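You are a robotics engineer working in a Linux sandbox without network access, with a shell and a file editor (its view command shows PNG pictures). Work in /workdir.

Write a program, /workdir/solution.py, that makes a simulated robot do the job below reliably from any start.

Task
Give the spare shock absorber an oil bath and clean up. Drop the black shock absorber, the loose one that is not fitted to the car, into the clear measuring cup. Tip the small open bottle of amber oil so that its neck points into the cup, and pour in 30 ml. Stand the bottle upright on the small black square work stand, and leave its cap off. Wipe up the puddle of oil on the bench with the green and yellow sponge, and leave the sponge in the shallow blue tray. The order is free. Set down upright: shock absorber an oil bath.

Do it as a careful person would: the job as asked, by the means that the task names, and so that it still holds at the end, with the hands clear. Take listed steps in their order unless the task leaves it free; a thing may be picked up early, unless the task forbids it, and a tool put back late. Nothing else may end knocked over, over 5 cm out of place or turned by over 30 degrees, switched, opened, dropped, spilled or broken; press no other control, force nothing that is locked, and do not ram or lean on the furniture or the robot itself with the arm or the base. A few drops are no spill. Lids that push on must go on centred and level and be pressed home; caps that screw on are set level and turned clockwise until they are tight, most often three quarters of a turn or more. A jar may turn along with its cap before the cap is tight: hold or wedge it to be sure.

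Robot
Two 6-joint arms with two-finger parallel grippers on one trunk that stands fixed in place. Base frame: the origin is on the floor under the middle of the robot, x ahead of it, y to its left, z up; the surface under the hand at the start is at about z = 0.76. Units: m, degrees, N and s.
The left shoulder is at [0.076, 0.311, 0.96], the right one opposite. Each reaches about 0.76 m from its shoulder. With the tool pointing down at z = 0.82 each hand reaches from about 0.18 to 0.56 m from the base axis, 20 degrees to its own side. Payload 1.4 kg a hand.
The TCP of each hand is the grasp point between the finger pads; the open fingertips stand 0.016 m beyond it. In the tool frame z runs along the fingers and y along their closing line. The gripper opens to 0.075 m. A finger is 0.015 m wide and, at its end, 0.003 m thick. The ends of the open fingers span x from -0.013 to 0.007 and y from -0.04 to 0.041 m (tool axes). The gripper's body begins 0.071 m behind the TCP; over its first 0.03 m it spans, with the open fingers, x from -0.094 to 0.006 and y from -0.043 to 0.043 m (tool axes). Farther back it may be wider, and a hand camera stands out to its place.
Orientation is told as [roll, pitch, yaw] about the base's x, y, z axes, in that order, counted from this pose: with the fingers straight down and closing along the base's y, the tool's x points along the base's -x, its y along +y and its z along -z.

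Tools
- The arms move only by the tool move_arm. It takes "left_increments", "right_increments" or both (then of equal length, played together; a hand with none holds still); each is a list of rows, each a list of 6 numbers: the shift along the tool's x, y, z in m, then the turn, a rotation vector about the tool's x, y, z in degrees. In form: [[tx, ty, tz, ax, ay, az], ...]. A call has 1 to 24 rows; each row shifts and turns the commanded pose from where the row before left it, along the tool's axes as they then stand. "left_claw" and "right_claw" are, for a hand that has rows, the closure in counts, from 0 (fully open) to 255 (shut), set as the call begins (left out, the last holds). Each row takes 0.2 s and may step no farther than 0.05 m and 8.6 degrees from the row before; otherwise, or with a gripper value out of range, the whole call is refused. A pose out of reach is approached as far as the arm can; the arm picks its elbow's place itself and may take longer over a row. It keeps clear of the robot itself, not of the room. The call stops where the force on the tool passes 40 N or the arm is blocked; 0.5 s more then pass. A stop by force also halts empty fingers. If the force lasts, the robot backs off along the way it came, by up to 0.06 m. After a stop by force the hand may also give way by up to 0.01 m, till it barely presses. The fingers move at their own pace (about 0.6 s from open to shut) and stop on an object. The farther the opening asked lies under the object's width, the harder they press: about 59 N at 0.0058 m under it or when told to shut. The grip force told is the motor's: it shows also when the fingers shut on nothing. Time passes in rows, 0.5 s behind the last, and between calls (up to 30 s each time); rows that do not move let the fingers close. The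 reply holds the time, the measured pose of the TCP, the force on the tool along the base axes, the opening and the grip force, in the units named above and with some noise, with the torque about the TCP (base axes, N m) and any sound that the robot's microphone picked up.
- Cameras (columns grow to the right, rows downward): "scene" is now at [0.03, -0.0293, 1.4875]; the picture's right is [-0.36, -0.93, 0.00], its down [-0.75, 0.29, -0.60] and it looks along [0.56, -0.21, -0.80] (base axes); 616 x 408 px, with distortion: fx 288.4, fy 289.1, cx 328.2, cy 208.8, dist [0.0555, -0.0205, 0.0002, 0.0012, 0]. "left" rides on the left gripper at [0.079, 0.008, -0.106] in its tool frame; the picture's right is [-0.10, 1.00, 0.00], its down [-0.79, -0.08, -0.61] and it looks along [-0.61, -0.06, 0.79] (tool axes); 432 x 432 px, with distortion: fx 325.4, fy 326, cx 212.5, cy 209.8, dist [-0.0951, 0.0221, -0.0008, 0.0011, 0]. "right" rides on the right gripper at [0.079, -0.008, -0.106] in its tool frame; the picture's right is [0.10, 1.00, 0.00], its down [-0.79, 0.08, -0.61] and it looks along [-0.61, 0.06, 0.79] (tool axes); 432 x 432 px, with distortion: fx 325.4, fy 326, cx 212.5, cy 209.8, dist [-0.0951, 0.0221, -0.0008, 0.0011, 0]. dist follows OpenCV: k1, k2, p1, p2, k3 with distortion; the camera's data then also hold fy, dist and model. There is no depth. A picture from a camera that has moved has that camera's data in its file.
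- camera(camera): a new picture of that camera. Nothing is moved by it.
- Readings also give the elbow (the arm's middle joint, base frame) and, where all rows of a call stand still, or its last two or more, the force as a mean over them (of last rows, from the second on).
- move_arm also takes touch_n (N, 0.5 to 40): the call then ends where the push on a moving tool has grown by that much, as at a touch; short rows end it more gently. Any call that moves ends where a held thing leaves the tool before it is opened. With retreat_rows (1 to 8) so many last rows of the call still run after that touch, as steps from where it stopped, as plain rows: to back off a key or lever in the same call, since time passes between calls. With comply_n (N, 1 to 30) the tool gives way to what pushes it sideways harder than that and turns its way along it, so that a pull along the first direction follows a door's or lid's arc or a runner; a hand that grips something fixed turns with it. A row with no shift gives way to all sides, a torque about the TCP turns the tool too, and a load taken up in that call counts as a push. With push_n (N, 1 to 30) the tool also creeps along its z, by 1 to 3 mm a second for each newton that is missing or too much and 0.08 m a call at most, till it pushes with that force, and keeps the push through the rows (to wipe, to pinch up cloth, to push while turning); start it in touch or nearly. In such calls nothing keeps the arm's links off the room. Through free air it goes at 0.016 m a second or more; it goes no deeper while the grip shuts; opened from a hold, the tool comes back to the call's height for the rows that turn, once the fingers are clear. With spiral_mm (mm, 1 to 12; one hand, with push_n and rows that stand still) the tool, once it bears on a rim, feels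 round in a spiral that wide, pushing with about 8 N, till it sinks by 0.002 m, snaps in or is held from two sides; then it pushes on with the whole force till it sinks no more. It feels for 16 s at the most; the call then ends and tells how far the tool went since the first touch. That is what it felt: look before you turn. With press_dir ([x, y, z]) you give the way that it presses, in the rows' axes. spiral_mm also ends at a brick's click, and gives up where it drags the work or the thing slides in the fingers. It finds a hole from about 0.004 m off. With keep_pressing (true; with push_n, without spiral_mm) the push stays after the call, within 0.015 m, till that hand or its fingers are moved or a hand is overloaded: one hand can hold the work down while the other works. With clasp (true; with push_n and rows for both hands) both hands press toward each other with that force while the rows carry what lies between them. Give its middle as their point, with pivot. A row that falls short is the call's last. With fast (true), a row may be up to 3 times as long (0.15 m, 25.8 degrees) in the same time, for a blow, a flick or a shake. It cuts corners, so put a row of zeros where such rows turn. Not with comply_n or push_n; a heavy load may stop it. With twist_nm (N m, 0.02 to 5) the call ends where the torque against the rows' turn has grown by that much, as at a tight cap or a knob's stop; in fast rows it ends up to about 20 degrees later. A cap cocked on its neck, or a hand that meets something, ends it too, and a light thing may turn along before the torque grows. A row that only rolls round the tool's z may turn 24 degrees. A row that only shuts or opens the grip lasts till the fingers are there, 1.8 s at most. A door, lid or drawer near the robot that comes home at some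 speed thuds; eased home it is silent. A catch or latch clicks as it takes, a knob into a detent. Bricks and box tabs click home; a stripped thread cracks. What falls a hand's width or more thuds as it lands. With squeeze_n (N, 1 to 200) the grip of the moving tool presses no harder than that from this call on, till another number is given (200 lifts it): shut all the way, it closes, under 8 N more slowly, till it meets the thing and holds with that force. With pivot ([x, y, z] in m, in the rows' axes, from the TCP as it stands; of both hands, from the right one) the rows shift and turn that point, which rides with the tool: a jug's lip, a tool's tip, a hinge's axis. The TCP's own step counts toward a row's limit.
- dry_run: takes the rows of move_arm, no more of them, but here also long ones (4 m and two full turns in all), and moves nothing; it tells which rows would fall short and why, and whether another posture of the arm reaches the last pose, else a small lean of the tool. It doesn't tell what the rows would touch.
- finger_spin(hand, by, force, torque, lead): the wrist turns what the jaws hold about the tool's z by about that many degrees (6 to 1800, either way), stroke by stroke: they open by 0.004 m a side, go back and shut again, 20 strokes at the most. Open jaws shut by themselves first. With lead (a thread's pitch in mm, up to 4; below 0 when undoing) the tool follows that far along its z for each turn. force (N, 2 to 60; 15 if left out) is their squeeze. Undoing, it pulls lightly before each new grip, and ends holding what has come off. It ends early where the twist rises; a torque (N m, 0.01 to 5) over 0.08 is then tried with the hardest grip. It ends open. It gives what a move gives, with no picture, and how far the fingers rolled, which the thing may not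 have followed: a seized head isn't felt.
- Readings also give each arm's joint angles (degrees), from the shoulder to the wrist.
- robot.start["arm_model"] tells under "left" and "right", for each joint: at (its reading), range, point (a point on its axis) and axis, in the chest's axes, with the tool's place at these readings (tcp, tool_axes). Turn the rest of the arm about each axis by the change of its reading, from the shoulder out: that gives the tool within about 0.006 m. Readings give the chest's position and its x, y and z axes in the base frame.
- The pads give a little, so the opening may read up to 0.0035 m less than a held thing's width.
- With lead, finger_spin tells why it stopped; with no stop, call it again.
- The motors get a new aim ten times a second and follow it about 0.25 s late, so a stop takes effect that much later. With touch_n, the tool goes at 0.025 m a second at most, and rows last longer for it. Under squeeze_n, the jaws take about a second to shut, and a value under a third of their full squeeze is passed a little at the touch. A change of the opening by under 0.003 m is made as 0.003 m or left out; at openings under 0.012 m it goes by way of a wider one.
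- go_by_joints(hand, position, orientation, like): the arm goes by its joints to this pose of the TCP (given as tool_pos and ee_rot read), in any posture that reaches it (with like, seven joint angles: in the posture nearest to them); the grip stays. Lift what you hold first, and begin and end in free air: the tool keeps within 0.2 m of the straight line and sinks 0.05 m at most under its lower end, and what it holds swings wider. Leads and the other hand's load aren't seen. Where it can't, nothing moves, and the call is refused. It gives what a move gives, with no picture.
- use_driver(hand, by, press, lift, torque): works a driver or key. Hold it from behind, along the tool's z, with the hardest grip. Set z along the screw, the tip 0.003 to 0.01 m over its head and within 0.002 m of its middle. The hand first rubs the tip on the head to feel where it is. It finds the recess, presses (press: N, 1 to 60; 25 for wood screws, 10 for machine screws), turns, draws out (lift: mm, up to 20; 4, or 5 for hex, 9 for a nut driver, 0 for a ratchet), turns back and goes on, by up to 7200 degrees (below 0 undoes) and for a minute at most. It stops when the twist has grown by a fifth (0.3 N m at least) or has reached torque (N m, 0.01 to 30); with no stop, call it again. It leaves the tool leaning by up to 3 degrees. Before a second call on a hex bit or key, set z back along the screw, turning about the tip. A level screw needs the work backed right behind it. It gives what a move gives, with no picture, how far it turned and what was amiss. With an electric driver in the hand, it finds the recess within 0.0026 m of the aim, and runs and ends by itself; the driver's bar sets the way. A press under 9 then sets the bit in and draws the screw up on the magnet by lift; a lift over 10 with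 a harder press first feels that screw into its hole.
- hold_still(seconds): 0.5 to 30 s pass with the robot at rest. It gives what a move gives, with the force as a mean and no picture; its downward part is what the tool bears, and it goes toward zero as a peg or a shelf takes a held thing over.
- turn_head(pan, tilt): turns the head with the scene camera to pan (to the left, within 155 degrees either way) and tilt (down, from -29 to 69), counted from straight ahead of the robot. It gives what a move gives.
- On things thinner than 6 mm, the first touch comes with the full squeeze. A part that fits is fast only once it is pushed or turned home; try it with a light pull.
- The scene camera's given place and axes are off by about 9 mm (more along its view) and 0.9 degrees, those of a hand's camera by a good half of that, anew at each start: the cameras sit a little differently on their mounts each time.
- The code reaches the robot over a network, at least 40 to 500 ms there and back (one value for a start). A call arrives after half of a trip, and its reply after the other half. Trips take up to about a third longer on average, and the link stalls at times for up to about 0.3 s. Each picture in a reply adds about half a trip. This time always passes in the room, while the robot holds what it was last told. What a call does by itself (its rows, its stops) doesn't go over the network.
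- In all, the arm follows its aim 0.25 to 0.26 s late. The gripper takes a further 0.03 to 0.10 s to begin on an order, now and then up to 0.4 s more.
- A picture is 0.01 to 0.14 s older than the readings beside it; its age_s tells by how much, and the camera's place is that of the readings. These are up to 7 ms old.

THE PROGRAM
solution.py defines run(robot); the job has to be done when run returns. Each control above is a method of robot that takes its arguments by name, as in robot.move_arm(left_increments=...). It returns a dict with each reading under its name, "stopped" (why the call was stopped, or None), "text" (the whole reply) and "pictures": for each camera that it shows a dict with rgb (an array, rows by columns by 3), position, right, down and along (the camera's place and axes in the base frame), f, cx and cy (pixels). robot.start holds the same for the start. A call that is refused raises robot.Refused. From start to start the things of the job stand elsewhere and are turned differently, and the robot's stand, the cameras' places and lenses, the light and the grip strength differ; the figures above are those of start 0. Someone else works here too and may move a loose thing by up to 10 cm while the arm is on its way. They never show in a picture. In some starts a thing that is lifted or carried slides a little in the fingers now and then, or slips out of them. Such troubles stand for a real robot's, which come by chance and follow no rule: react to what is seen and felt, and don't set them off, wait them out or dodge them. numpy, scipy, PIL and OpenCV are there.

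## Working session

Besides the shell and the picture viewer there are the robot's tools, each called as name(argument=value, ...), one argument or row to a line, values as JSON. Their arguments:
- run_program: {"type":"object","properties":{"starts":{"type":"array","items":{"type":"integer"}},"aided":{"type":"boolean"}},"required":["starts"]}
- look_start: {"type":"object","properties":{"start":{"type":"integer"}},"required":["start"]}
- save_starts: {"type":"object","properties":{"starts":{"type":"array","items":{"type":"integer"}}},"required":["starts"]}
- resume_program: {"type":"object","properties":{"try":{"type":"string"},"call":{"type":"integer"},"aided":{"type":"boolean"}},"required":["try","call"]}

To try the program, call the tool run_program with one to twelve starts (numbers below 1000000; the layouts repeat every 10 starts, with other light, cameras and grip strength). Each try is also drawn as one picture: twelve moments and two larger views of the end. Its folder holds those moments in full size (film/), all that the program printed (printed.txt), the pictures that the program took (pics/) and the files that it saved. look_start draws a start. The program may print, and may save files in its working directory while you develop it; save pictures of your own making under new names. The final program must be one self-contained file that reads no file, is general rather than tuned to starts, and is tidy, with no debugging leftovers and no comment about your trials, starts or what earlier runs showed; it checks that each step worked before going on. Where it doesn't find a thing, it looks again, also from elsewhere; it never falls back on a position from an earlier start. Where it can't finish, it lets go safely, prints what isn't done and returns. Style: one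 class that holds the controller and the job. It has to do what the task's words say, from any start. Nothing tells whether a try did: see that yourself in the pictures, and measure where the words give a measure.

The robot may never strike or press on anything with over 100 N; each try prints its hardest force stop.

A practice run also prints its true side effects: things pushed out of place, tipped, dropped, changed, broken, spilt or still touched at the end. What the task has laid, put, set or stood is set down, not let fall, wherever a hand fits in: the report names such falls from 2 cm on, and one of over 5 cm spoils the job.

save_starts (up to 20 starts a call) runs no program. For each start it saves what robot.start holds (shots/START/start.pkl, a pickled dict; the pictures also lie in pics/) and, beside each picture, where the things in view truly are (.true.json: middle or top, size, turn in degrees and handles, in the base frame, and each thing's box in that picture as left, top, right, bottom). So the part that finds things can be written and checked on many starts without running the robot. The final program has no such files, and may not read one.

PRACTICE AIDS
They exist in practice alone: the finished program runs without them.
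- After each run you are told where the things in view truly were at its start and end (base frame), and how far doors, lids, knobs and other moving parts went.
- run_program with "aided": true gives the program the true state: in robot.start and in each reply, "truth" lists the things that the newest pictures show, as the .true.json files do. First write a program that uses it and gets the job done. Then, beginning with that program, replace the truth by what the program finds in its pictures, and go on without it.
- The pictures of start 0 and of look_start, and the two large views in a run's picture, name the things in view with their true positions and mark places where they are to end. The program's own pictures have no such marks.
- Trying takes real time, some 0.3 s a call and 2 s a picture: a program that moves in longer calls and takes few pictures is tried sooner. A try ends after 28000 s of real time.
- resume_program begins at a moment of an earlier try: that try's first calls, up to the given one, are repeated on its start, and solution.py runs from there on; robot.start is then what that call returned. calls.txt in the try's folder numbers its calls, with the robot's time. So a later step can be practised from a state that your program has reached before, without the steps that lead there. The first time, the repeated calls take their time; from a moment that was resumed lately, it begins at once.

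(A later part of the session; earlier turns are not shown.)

run_program(
  starts=[30,31,32,33,34,35,36,37,38,39],
  aided=true,
)

```text
start 30: the program ran to its end; ended at 363 s after 195 calls; force stops 0; side effects: none; picture: runs/016_start30/film.png
truly, at the start (base frame, m): shock absorber middle [0.368, 0.114, 0.768], turned 28.0 degrees; measuring cup middle [0.504, 0.145, 0.79], turned 62.0 degrees; shock oil bottle middle [0.584, -0.058, 0.814], turned -125.0 degrees; car work stand top [0.62, 0.1, 0.81], turned 180.0 degrees; sponge middle [0.422, -0.133, 0.776]; parts tray middle [0.564, -0.188, 0.77], turned 76.0 degrees; car work stand middle [0.62, 0.1, 0.785], turned -90.0 degrees
truly, at the end (base frame, m): shock absorber middle [0.508, 0.146, 0.789], turned 143.0 degrees; measuring cup middle [0.504, 0.145, 0.79], turned 62.0 degrees; shock oil bottle middle [0.618, 0.096, 0.864], turned -85.0 degrees; car work stand top [0.62, 0.1, 0.81], turned 180.0 degrees; sponge middle [0.56, -0.194, 0.793]; parts tray middle [0.559, -0.195, 0.77], turned 74.0 degrees
truly, parts that move: front left car wheel turns from 0 (shut) to 360 (open) degrees: -0 at the start, -0 to -0 on the way, -0 at the end; front suspension arm turns from 0 (shut) to 6 (open) degrees: -0 at the start, -0 to -0 on the way, -0 at the end; front suspension arm turns from 0 (shut) to 6 (open) degrees: -0 at the start, -0 to -0 on the way, -0 at the end; front right car wheel turns from 0 (shut) to 360 (open) degrees: -0 at the start, -0 to -0 on the way, -0 at the end; charger mode dial turns from 0 (shut) to 120 (open) degrees: 0 at the start, 0 to 0 on the way, 0 at the end; left steering hub turns from -18 (shut) to 18 (open) degrees: -0 at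 the start, -0 to -0 on the way, -0 at the end; charger start key slides from 0 (shut) to 2 (open) mm: -0 at the start, -0 to -0 on the way, -0 at the end; motor shaft turns from 0 (shut) to 360 (open) degrees: -0 at the start, -0 to -0 on the way, -0 at the end
stow_sponge: the sponge does not lie flat in the tray
stow_sponge: the sponge does not lie flat in the tray
pour: the bottle slipped from the fingers

start 31: the program ran to its end; ended at 568 s after 351 calls; force stops 1, the hardest at 40 N; side effects: none; picture: runs/016_start31/film.png
truly, at the start (base frame, m): shock absorber middle [0.545, 0.268, 0.768], turned -149.0 degrees; measuring cup middle [0.442, 0.188, 0.79], turned 85.0 degrees; shock oil bottle middle [0.62, 0.008, 0.814], turned 174.0 degrees; car work stand top [0.67, 0.15, 0.81], turned -180.0 degrees; sponge middle [0.434, -0.069, 0.776]; parts tray middle [0.593, -0.101, 0.77], turned -51.0 degrees; motor wire middle [0.701, -0.362, 0.762], turned -80.0 degrees; solder reel middle [0.715, -0.456, 0.772], turned -90.0 degrees; battery pack middle [0.705, -0.12, 0.771], turned -94.0 degrees; electric motor middle [0.805, -0.27, 0.787], turned -90.0 degrees; electric motor middle [0.805, -0.33, 0.787], turned -90.0 degrees; battery pack middle [0.775, -0.11, 0.771], turned -87.0 degrees
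truly, at the end (base frame, m): shock absorber middle [0.44, 0.19, 0.788], turned 10.0 degrees; measuring cup middle [0.443, 0.189, 0.79], turned 85.0 degrees; shock oil bottle middle [0.674, 0.148, 0.864], turned -173.0 degrees; car work stand top [0.67, 0.15, 0.81], turned 180.0 degrees; sponge middle [0.577, -0.102, 0.787]; parts tray middle [0.576, -0.102, 0.77], turned -47.0 degrees
truly, parts that move: front left car wheel turns from 0 (shut) to 360 (open) degrees: -0 at the start, -0 to -0 on the way, -0 at the end; front suspension arm turns from 0 (shut) to 6 (open) degrees: -0 at the start, -0 to -0 on the way, -0 at the end; front suspension arm turns from 0 (shut) to 6 (open) degrees: -0 at the start, -0 to -0 on the way, -0 at the end; front right car wheel turns from 0 (shut) to 360 (open) degrees: -0 at the start, -0 to -0 on the way, -0 at the end; right steering hub turns from -18 (shut) to 18 (open) degrees: -0 at the start, -0 to -0 on the way, -0 at the end; left steering hub turns from -18 (shut) to 18 (open) degrees: -0 at the start, -0 to -0 on the way, -0 at the end; charger mode dial turns from 0 (shut) to 120 (open) degrees: 0 at the start, 0 to 0 on the way, 0 at the end; front suspension arm turns from 0 (shut) to 6 (open) degrees: -0 at the start, -0 to -0 on the way, -0 at the end
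wipe: the right arm was stopped: stopped in row 1 (right hand): the held thing left the tool; the commanded pose is now the measured one
wipe: the right arm was stopped: stopped in row 1 (right hand): the held thing left the tool; the commanded pose is now the measured one
wipe: the right arm was stopped: stopped in row 1 (right hand): the held thing left the tool; the commanded pose is now the measured one
stow_sponge: the sponge has been moved
stow_sponge: the right arm was stopped: stopped in row 1 (right hand): the held thing left the tool; the commanded pose is now the measured one
stow_sponge: the sponge does not lie flat in the tray
stow_sponge: the sponge has been moved
stow_sponge: the sponge has been moved
stow_sponge: the right arm was stopped: stopped in row 1 (right hand): the held thing left the tool; the commanded pose is now the measured one
bathe_shock: the left arm was stopped: stopped in row 6 (left hand): the force on the tool passed its limit at 40 N (the readings are from after the stop); the commanded pose is now the measured one
bathe_shock: the fingers missed the shock
Not done: the sponge is not in the tray.

start 32: the program ran to its end; ended at 208 s after 127 calls; force stops 0; side effects: sponge was laid on the spill, not wiped over it; picture: runs/016_start32/film.png
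truly, at the start (base frame, m): shock absorber middle [0.506, 0.197, 0.768], turned -7.0 degrees; measuring cup middle [0.558, 0.275, 0.79], turned 0.0 degrees; shock oil bottle middle [0.575, -0.028, 0.814], turned 178.0 degrees; car work stand top [0.67, 0.1, 0.81], turned 180.0 degrees; sponge middle [0.421, -0.134, 0.776]; parts tray middle [0.549, -0.167, 0.77], turned -51.0 degrees; battery pack middle [0.705, -0.17, 0.771], turned -94.0 degrees; battery pack middle [0.775, -0.16, 0.771], turned -87.0 degrees; electric motor middle [0.805, -0.32, 0.787], turned -90.0 degrees; electric motor middle [0.805, -0.38, 0.787], turned -90.0 degrees; oil bottle cap middle [0.71, -0.02, 0.768], turned -90.0 degrees; car work stand middle [0.67, 0.1, 0.785], turned -90.0 degrees
truly, at the end (base frame, m): shock absorber middle [0.559, 0.271, 0.788], turned -66.0 degrees; measuring cup middle [0.558, 0.274, 0.79], turned -1.0 degrees; shock oil bottle middle [0.667, 0.101, 0.864], turned -165.0 degrees; car work stand top [0.67, 0.1, 0.81], turned 180.0 degrees; sponge middle [0.542, -0.164, 0.792]; parts tray middle [0.543, -0.164, 0.77], turned -50.0 degrees
truly, parts that move: front left car wheel turns from 0 (shut) to 360 (open) degrees: -0 at the start, -0 to -0 on the way, -0 at the end; left steering hub turns from -18 (shut) to 18 (open) degrees: -0 at the start, -0 to -0 on the way, -0 at the end; front suspension arm turns from 0 (shut) to 6 (open) degrees: -0 at the start, -0 to -0 on the way, -0 at the end; front suspension arm turns from 0 (shut) to 6 (open) degrees: -0 at the start, -0 to -0 on the way, -0 at the end; front right car wheel turns from 0 (shut) to 360 (open) degrees: -0 at the start, -0 to -0 on the way, -0 at the end; right steering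 hub turns from -18 (shut) to 18 (open) degrees: -0 at the start, -0 to -0 on the way, -0 at the end; charger mode dial turns from 0 (shut) to 120 (open) degrees: 0 at the start, 0 to 0 on the way, 0 at the end; front suspension arm turns from 0 (shut) to 6 (open) degrees: -0 at the start, -0 to -0 on the way, -0 at the end

start 33: the program ran to its end; ended at 485 s after 322 calls; force stops 0; side effects: none; picture: runs/016_start33/film.png
truly, at the start (base frame, m): shock absorber middle [0.381, 0.145, 0.768], turned 108.0 degrees; measuring cup middle [0.497, 0.216, 0.79], turned -168.0 degrees; shock oil bottle middle [0.521, 0.111, 0.814], turned -24.0 degrees; car work stand top [0.62, 0.1, 0.81], turned 180.0 degrees; sponge middle [0.428, -0.181, 0.776]; parts tray middle [0.555, -0.15, 0.77], turned -167.0 degrees; battery pack middle [0.655, -0.17, 0.771], turned -94.0 degrees; solder reel middle [0.665, -0.506, 0.772], turned -90.0 degrees; electric motor middle [0.755, -0.32, 0.787], turned -90.0 degrees; battery pack middle [0.725, -0.16, 0.771], turned -87.0 degrees; electric motor middle [0.755, -0.38, 0.787], turned -90.0 degrees; oil bottle cap middle [0.66, -0.02, 0.768], turned -90.0 degrees; car work stand middle [0.62, 0.1, 0.785], turned -90.0 degrees; charger mode dial middle [0.831, -0.235, 0.81], turned to 0.0 degrees (shut 0.0, open 120.0)
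truly, at the end (base frame, m): shock absorber middle [0.448, 0.222, 0.788], turned -177.0 degrees; measuring cup middle [0.446, 0.222, 0.79], turned -169.0 degrees; shock oil bottle middle [0.62, 0.104, 0.864], turned -65.0 degrees; car work stand top [0.62, 0.1, 0.81], turned -180.0 degrees; sponge middle [0.546, -0.132, 0.787]; parts tray middle [0.546, -0.133, 0.77], turned -176.0 degrees
truly, parts that move: charger mode dial turns from 0 (shut) to 120 (open) degrees: 0 at the start, 0 to 0 on the way, 0 at the end; front left car wheel turns from 0 (shut) to 360 (open) degrees: -0 at the start, -0 to -0 on the way, -0 at the end; front suspension arm turns from 0 (shut) to 6 (open) degrees: -0 at the start, -0 to -0 on the way, -0 at the end; front suspension arm turns from 0 (shut) to 6 (open) degrees: -0 at the start, -0 to -0 on the way, -0 at the end; front right car wheel turns from 0 (shut) to 360 (open) degrees: -0 at the start, -0 to -0 on the way, -0 at the end; left steering hub turns from -18 (shut) to 18 (open) degrees: -0 at the start, -0 to -0 on the way, -0 at the end; right steering hub turns from -18 (shut) to 18 (open) degrees: -0 at the start, -0 to -0 on the way, -0 at the end; kitchen scale tare button slides from 0 (shut) to 2 (open) mm: -0 at the start, -0 to -0 on the way, -0 at the end
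stow_sponge: the sponge does not lie flat in the tray
stow_sponge: the sponge does not lie flat in the tray
stow_sponge: the sponge does not lie flat in the tray
stow_sponge: the sponge does not lie flat in the tray
stow_sponge: the sponge does not lie flat in the tray
stow_sponge: the sponge does not lie flat in the tray
pour: the cup is not where it was expected
Not done: the sponge is not in the tray.

start 34: the program ran to its end; ended at 272 s after 149 calls; force stops 0; side effects: none; picture: runs/016_start34/film.png
truly, at the start (base frame, m): shock absorber middle [0.467, 0.166, 0.768], turned 20.0 degrees; measuring cup middle [0.585, 0.138, 0.79], turned -154.0 degrees; shock oil bottle middle [0.64, -0.057, 0.814], turned -15.0 degrees; car work stand top [0.72, 0.05, 0.81], turned 180.0 degrees; sponge middle [0.466, -0.14, 0.776]; parts tray middle [0.621, -0.187, 0.77], turned 110.0 degrees
truly, at the end (base frame, m): shock absorber middle [0.592, 0.135, 0.793], turned 179.0 degrees; measuring cup middle [0.583, 0.135, 0.79], turned -153.0 degrees; shock oil bottle middle [0.708, 0.053, 0.864], turned 15.0 degrees; car work stand top [0.72, 0.05, 0.81], turned 180.0 degrees; sponge middle [0.615, -0.196, 0.787]; parts tray middle [0.614, -0.197, 0.77], turned 109.0 degrees
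truly, parts that move: front left car wheel turns from 0 (shut) to 360 (open) degrees: -0 at the start, -0 to -0 on the way, -0 at the end; front suspension arm turns from 0 (shut) to 6 (open) degrees: -0 at the start, -0 to -0 on the way, -0 at the end; front suspension arm turns from 0 (shut) to 6 (open) degrees: -0 at the start, -0 to -0 on the way, -0 at the end; right steering hub turns from -18 (shut) to 18 (open) degrees: -0 at the start, -0 to -0 on the way, -0 at the end; front right car wheel turns from 0 (shut) to 360 (open) degrees: -0 at the start, -0 to -0 on the way, -0 at the end; kitchen scale tare button slides from 0 (shut) to 2 (open) mm: -0 at the start, -0 to -0 on the way, -0 at the end; left steering hub turns from -18 (shut) to 18 (open) degrees: -0 at the start, -0 to -0 on the way, -0 at the end; charger mode dial turns from 0 (shut) to 120 (open) degrees: 0 at the start, 0 to 0 on the way, 0 at the end
wipe: the right arm was stopped: stopped in row 1 (right hand): the held thing left the tool; the commanded pose is now the measured one
bathe_shock: the shock is not where it was expected

start 35: the program ran to its end; ended at 327 s after 192 calls; force stops 0; side effects: oil cup was pushed out of place; shock oil is still touched; picture: runs/016_start35/film.png
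truly, at the start (base frame, m): shock absorber middle [0.473, 0.273, 0.768], turned -126.0 degrees; measuring cup middle [0.614, 0.314, 0.79], turned 127.0 degrees; shock oil bottle middle [0.655, 0.027, 0.814], turned -92.0 degrees; car work stand top [0.72, 0.15, 0.81], turned 180.0 degrees; sponge middle [0.547, -0.027, 0.776]; parts tray middle [0.632, -0.148, 0.77], turned 164.0 degrees; solder reel middle [0.765, -0.456, 0.772], turned -90.0 degrees; battery pack middle [0.755, -0.12, 0.771], turned -94.0 degrees
truly, at the end (base frame, m): shock absorber middle [0.473, 0.273, 0.768], turned -126.0 degrees; measuring cup middle [0.601, 0.231, 0.79], turned 146.0 degrees; shock oil bottle middle [0.773, 0.306, 0.845], turned -107.0 degrees; car work stand top [0.72, 0.15, 0.81], turned 180.0 degrees; sponge middle [0.627, -0.143, 0.787]; parts tray middle [0.627, -0.142, 0.77], turned 161.0 degrees; front right car wheel middle [0.906, 0.273, 0.793], turned to -0.0 degrees (shut 0.0, open 360.0); front suspension arm middle [0.901, 0.238, 0.782], turned to -0.0 degrees (shut 0.0, open 6.0); car work stand middle [0.72, 0.15, 0.785], turned -90.0 degrees; front suspension arm middle [0.895, 0.159, 0.782], turned to -0.0 degrees (shut 0.0, open 6.0); left steering hub middle [0.9, 0.14, 0.792], turned to -0.0 degrees (shut -18.0, open 18.0); front left car wheel middle [0.894, 0.124, 0.793], turned to -0.0 degrees (shut 0.0, open 360.0); model car chassis middle [1.015, 0.196, 0.817], turned -90.0 degrees; wire spool middle [1.042, 0.372, 0.788], turned -90.0 degrees; oil bottle cap middle [0.76, 0.03, 0.768], turned -90.0 degrees; carbon fibre sheet middle [1.029, 0.185, 0.76], turned -90.0 degrees
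truly, parts that move: front left car wheel turns from 0 (shut) to 360 (open) degrees: -0 at the start, -0 to -0 on the way, -0 at the end; left steering hub turns from -18 (shut) to 18 (open) degrees: -0 at the start, -0 to -0 on the way, -0 at the end; front suspension arm turns from 0 (shut) to 6 (open) degrees: -0 at the start, -0 to -0 on the way, -0 at the end; front suspension arm turns from 0 (shut) to 6 (open) degrees: -0 at the start, -0 to -0 on the way, -0 at the end; front right car wheel turns from 0 (shut) to 360 (open) degrees: -0 at the start, -0 to -0 on the way, -0 at the end; right steering hub turns from -18 (shut) to 18 (open) degrees: -0 at the start, -0 to -0 on the way, -0 at the end; charger mode dial turns from 0 (shut) to 120 (open) degrees: 0 at the start, 0 to 0 on the way, 0 at the end; front suspension arm turns from 0 (shut) to 6 (open) degrees: -0 at the start, -0 to -0 on the way, -0 at the end
wipe: the right arm was stopped: stopped in row 1 (right hand): the held thing left the tool; the commanded pose is now the measured one
wipe: the right arm was stopped: stopped in row 1 (right hand): the held thing left the tool; the commanded pose is now the measured one
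wipe: the right arm was stopped: stopped in row 1 (right hand): the held thing left the tool; the commanded pose is now the measured one
pour: the cup cannot be read
regroup: the left arm was held back
pour: the left arm was held back
regroup: the left arm was held back
pour: the left arm was held back
regroup: the left arm was held back
pour: the left arm was held back
regroup: the left arm was held back
pour: the left arm was held back
regroup: the left arm was held back
pour: the left arm was held back
regroup: the left arm was held back
stand_bottle: the left arm was held back
regroup: the left arm was held back
stand_bottle: the left arm was held back
regroup: the left arm was held back
stand_bottle: the left arm was held back
regroup: the left arm was held back
stand_bottle: the left arm was held back
regroup: the left arm was held back
stand_bottle: the left arm was held back
regroup: the left arm was held back
stand_bottle: the left arm was held back
regroup: the left arm was held back
bathe_shock: the left arm was held back
regroup: the left arm was held back
bathe_shock: the left arm was held back
regroup: the left arm was held back
bathe_shock: the left arm was held back
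regroup: the left arm was held back
bathe_shock: the left arm was held back
regroup: the left arm was held back
bathe_shock: the left arm was held back
regroup: the left arm was held back
bathe_shock: the left arm was held back
regroup: the left arm was held back
put_back: the left arm was held back
park: the left arm was stopped: stopped in row 5 (left hand): the arm was blocked (hand on something outside); the commanded pose is now the measured one
Not done: the cup does not hold 30 ml of oil.
Not done: the bottle is not on the work stand.
Not done: the shock absorber is not in the cup.

start 36: the program ran to its end; ended at 351 s after 219 calls; force stops 0; side effects: spilled 11 ml or g; something was spilt; picture: runs/016_start36/film.png
truly, at the start (base frame, m): shock absorber middle [0.466, 0.08, 0.768], turned -9.0 degrees; measuring cup middle [0.569, 0.163, 0.79], turned 62.0 degrees; shock oil bottle middle [0.652, -0.041, 0.814], turned 143.0 degrees; car work stand top [0.72, 0.05, 0.81], turned 180.0 degrees; sponge middle [0.482, -0.202, 0.776]; parts tray middle [0.653, -0.199, 0.77], turned 38.0 degrees
truly, at the end (base frame, m): shock absorber middle [0.466, 0.08, 0.768], turned -9.0 degrees; measuring cup middle [0.577, 0.171, 0.79], turned 59.0 degrees; shock oil bottle middle [0.712, 0.062, 0.864], turned 167.0 degrees; car work stand top [0.72, 0.05, 0.81], turned 180.0 degrees; sponge middle [0.636, -0.195, 0.787]; parts tray middle [0.634, -0.197, 0.77], turned 29.0 degrees
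truly, parts that move: front left car wheel turns from 0 (shut) to 360 (open) degrees: -0 at the start, -0 to -0 on the way, -0 at the end; front suspension arm turns from 0 (shut) to 6 (open) degrees: -0 at the start, -0 to -0 on the way, -0 at the end; front suspension arm turns from 0 (shut) to 6 (open) degrees: -0 at the start, -0 to -0 on the way, -0 at the end; front right car wheel turns from 0 (shut) to 360 (open) degrees: -0 at the start, -0 to -0 on the way, -0 at the end; right steering hub turns from -18 (shut) to 18 (open) degrees: -0 at the start, -0 to -0 on the way, -0 at the end; kitchen scale tare button slides from 0 (shut) to 2 (open) mm: -0 at the start, -0 to -0 on the way, -0 at the end; left steering hub turns from -18 (shut) to 18 (open) degrees: -0 at the start, -0 to -0 on the way, -0 at the end; charger mode dial turns from 0 (shut) to 120 (open) degrees: 0 at the start, 0 to 0 on the way, 0 at the end
stow_sponge: the sponge does not lie flat in the tray
stow_sponge: the sponge does not lie flat in the tray
stow_sponge: the sponge does not lie flat in the tray
regroup: the left arm was held back
bathe_shock: the left arm was held back
regroup: the left arm was held back
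bathe_shock: the left arm was held back
regroup: the left arm was held back
bathe_shock: the left arm was held back
regroup: the left arm was held back
bathe_shock: the left arm was held back
regroup: the left arm was held back
bathe_shock: the left arm was held back
regroup: the left arm was held back
bathe_shock: the left arm was held back
regroup: the left arm was held back
park: the left arm was held back
Not done: the shock absorber is not in the cup.

start 37: the program ran to its end; ended at 271 s after 155 calls; force stops 0; side effects: none; picture: runs/016_start37/film.png
truly, at the start (base frame, m): shock absorber middle [0.379, 0.201, 0.768], turned 53.0 degrees; measuring cup middle [0.49, 0.159, 0.79], turned -122.0 degrees; shock oil bottle middle [0.508, -0.114, 0.814], turned -109.0 degrees; car work stand top [0.62, 0.1, 0.81], turned 180.0 degrees; sponge middle [0.389, -0.087, 0.776]; parts tray middle [0.458, -0.22, 0.77], turned -108.0 degrees; battery pack middle [0.655, -0.17, 0.771], turned -94.0 degrees; motor wire middle [0.686, -0.412, 0.762], turned -90.0 degrees; solder reel middle [0.665, -0.506, 0.772], turned -90.0 degrees; electric motor middle [0.755, -0.32, 0.787], turned -90.0 degrees; battery pack middle [0.725, -0.16, 0.771], turned -87.0 degrees; electric motor middle [0.755, -0.38, 0.787], turned -90.0 degrees; oil bottle cap middle [0.66, -0.02, 0.768], turned -90.0 degrees; car work stand middle [0.62, 0.1, 0.785], turned -90.0 degrees; charger mode dial middle [0.831, -0.235, 0.81], turned to 0.0 degrees (shut 0.0, open 120.0)
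truly, at the end (base frame, m): shock absorber middle [0.495, 0.167, 0.793], turned -106.0 degrees; measuring cup middle [0.49, 0.159, 0.79], turned -122.0 degrees; shock oil bottle middle [0.618, 0.094, 0.864], turned -58.0 degrees; car work stand top [0.62, 0.1, 0.81], turned 180.0 degrees; sponge middle [0.454, -0.229, 0.787]; parts tray middle [0.453, -0.228, 0.77], turned -110.0 degrees
truly, parts that move: charger mode dial turns from 0 (shut) to 120 (open) degrees: 0 at the start, 0 to 0 on the way, 0 at the end; front left car wheel turns from 0 (shut) to 360 (open) degrees: -0 at the start, -0 to -0 on the way, -0 at the end; front suspension arm turns from 0 (shut) to 6 (open) degrees: -0 at the start, -0 to -0 on the way, -0 at the end; front suspension arm turns from 0 (shut) to 6 (open) degrees: -0 at the start, -0 to -0 on the way, -0 at the end; front right car wheel turns from 0 (shut) to 360 (open) degrees: -0 at the start, -0 to -0 on the way, -0 at the end; right steering hub turns from -18 (shut) to 18 (open) degrees: -0 at the start, -0 to -0 on the way, -0 at the end; left steering hub turns from -18 (shut) to 18 (open) degrees: -0 at the start, -0 to -0 on the way, -0 at the end; motor shaft turns from 0 (shut) to 360 (open) degrees: 0 at the start, 0 to 0 on the way, 0 at the end
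stow_sponge: the sponge does not lie flat in the tray

start 38: the program ran to its end; ended at 367 s after 218 calls; force stops 0; side effects: none; picture: runs/016_start38/film.png
truly, at the start (base frame, m): shock absorber middle [0.387, 0.299, 0.768], turned -100.0 degrees; measuring cup middle [0.494, 0.248, 0.79], turned -74.0 degrees; shock oil bottle middle [0.565, 0.025, 0.814], turned -147.0 degrees; car work stand top [0.62, 0.15, 0.81], turned 180.0 degrees; sponge middle [0.436, -0.04, 0.776]; parts tray middle [0.52, -0.2, 0.77], turned -157.0 degrees; motor wire middle [0.651, -0.362, 0.762], turned -80.0 degrees; motor wire middle [0.686, -0.362, 0.762], turned -90.0 degrees; battery pack middle [0.655, -0.12, 0.771], turned -94.0 degrees; electric motor middle [0.755, -0.27, 0.787], turned -90.0 degrees; electric motor middle [0.755, -0.33, 0.787], turned -90.0 degrees; battery pack middle [0.725, -0.11, 0.771], turned -87.0 degrees; car work stand middle [0.62, 0.15, 0.785], turned -90.0 degrees; soldering iron middle [0.75, -0.488, 0.794], turned -90.0 degrees; soldering iron rest middle [0.75, -0.52, 0.781], turned -90.0 degrees; oil bottle cap middle [0.66, 0.03, 0.768], turned -90.0 degrees
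truly, at the end (base frame, m): shock absorber middle [0.498, 0.247, 0.788], turned -44.0 degrees; measuring cup middle [0.494, 0.248, 0.79], turned -74.0 degrees; shock oil bottle middle [0.621, 0.15, 0.864], turned -121.0 degrees; car work stand top [0.62, 0.15, 0.81], turned 180.0 degrees; sponge middle [0.513, -0.196, 0.787]; parts tray middle [0.512, -0.196, 0.77], turned -161.0 degrees
truly, parts that move: front left car wheel turns from 0 (shut) to 360 (open) degrees: -0 at the start, -0 to -0 on the way, -0 at the end; front suspension arm turns from 0 (shut) to 6 (open) degrees: -0 at the start, -0 to -0 on the way, -0 at the end; front suspension arm turns from 0 (shut) to 6 (open) degrees: -0 at the start, -0 to -0 on the way, -0 at the end; right steering hub turns from -18 (shut) to 18 (open) degrees: -0 at the start, -0 to -0 on the way, -0 at the end; front right car wheel turns from 0 (shut) to 360 (open) degrees: -0 at the start, -0 to -0 on the way, -0 at the end; left steering hub turns from -18 (shut) to 18 (open) degrees: -0 at the start, -0 to -0 on the way, -0 at the end; kitchen scale tare button slides from 0 (shut) to 2 (open) mm: -0 at the start, -0 to -0 on the way, -0 at the end; charger mode dial turns from 0 (shut) to 120 (open) degrees: 0 at the start, 0 to 0 on the way, 0 at the end
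wipe: the right arm was stopped: stopped in row 1 (right hand): the held thing left the tool; the commanded pose is now the measured one
wipe: the right arm was stopped: stopped in row 1 (right hand): the held thing left the tool; the commanded pose is now the measured one
wipe: the right arm was stopped: stopped in row 1 (right hand): the held thing left the tool; the commanded pose is now the measured one
wipe: the right arm was stopped: stopped in row 1 (right hand): the held thing left the tool; the commanded pose is now the measured one
stow_sponge: the sponge does not lie flat in the tray
stow_sponge: the right arm was stopped: stopped in row 1 (right hand): the held thing left the tool; the commanded pose is now the measured one

start 39: the program ran to its end; ended at 549 s after 341 calls; force stops 0; side effects: none; picture: runs/016_start39/film.png
truly, at the start (base frame, m): shock absorber middle [0.436, 0.103, 0.768], turned -36.0 degrees; measuring cup middle [0.537, 0.173, 0.79], turned 72.0 degrees; shock oil bottle middle [0.635, -0.054, 0.814], turned -162.0 degrees; car work stand top [0.67, 0.05, 0.81], turned 180.0 degrees; sponge middle [0.426, -0.165, 0.776]; parts tray middle [0.592, -0.305, 0.77], turned 67.0 degrees
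truly, at the end (base frame, m): shock absorber middle [0.541, 0.163, 0.788], turned -39.0 degrees; measuring cup middle [0.54, 0.165, 0.79], turned 72.0 degrees; shock oil bottle middle [0.67, 0.051, 0.864], turned 171.0 degrees; car work stand top [0.67, 0.05, 0.81], turned 180.0 degrees; sponge middle [0.567, -0.316, 0.787]; parts tray middle [0.566, -0.316, 0.77], turned 64.0 degrees
truly, parts that move: front left car wheel turns from 0 (shut) to 360 (open) degrees: -0 at the start, -0 to -0 on the way, -0 at the end; front suspension arm turns from 0 (shut) to 6 (open) degrees: -0 at the start, -0 to -0 on the way, -0 at the end; front suspension arm turns from 0 (shut) to 6 (open) degrees: -0 at the start, -0 to -0 on the way, -0 at the end; front right car wheel turns from 0 (shut) to 360 (open) degrees: -0 at the start, -0 to -0 on the way, -0 at the end; right steering hub turns from -18 (shut) to 18 (open) degrees: -0 at the start, -0 to -0 on the way, -0 at the end; left steering hub turns from -18 (shut) to 18 (open) degrees: -0 at the start, -0 to -0 on the way, -0 at the end; charger mode dial turns from 0 (shut) to 120 (open) degrees: 0 at the start, 0 to 0 on the way, 0 at the end; motor shaft turns from 0 (shut) to 360 (open) degrees: 0 at the start, 0 to 0 on the way, 0 at the end
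wipe: the right arm was stopped: stopped in row 1 (right hand): the held thing left the tool; the commanded pose is now the measured one
wipe: the sponge slipped from the fingers
wipe: the right arm was stopped: stopped in row 1 (right hand): the held thing left the tool; the commanded pose is now the measured one
stow_sponge: the sponge does not lie flat in the tray
stow_sponge: the sponge does not lie flat in the tray
stow_sponge: the sponge does not lie flat in the tray
stow_sponge: the sponge has been moved
stow_sponge: the sponge has been moved
stow_sponge: the sponge does not lie flat in the tray
Not done: the sponge is not in the tray.
```

```bash
cd /workdir && ls && ls runs | tail -30 && wc -l src/*.py dev/*.py
```

```text
build.sh
dev
pics
runs
shots
solution.py
src
start0
tmp
002_start0
003_start0
004_start0
005_start0
006_start0
007_start1
008_start0
009_start0
010_start0
011_start0
014_start0
014_start10
014_start20
015_start0
015_start1
016_start30
016_start31
016_start32
016_start33
016_start34
016_start35
016_start36
016_start37
016_start38
016_start39
   97 src/00_head.py
   88 src/05_models.py
  154 src/10_state.py
  264 src/20_vision.py
  106 src/30_motion.py
  192 src/40_plan.py
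   67 src/45_dose.py
  250 src/50_job.py
    2 src/98_note.py
  111 dev/base.py
   18 dev/e1.py
   24 dev/ff.py
   68 dev/hooks.py
   22 dev/x1.py
   25 dev/x2.py
   28 dev/x3.py
   10 dev/x4.py
    7 dev/x5.py
   34 dev/x6.py
 1567 total
```

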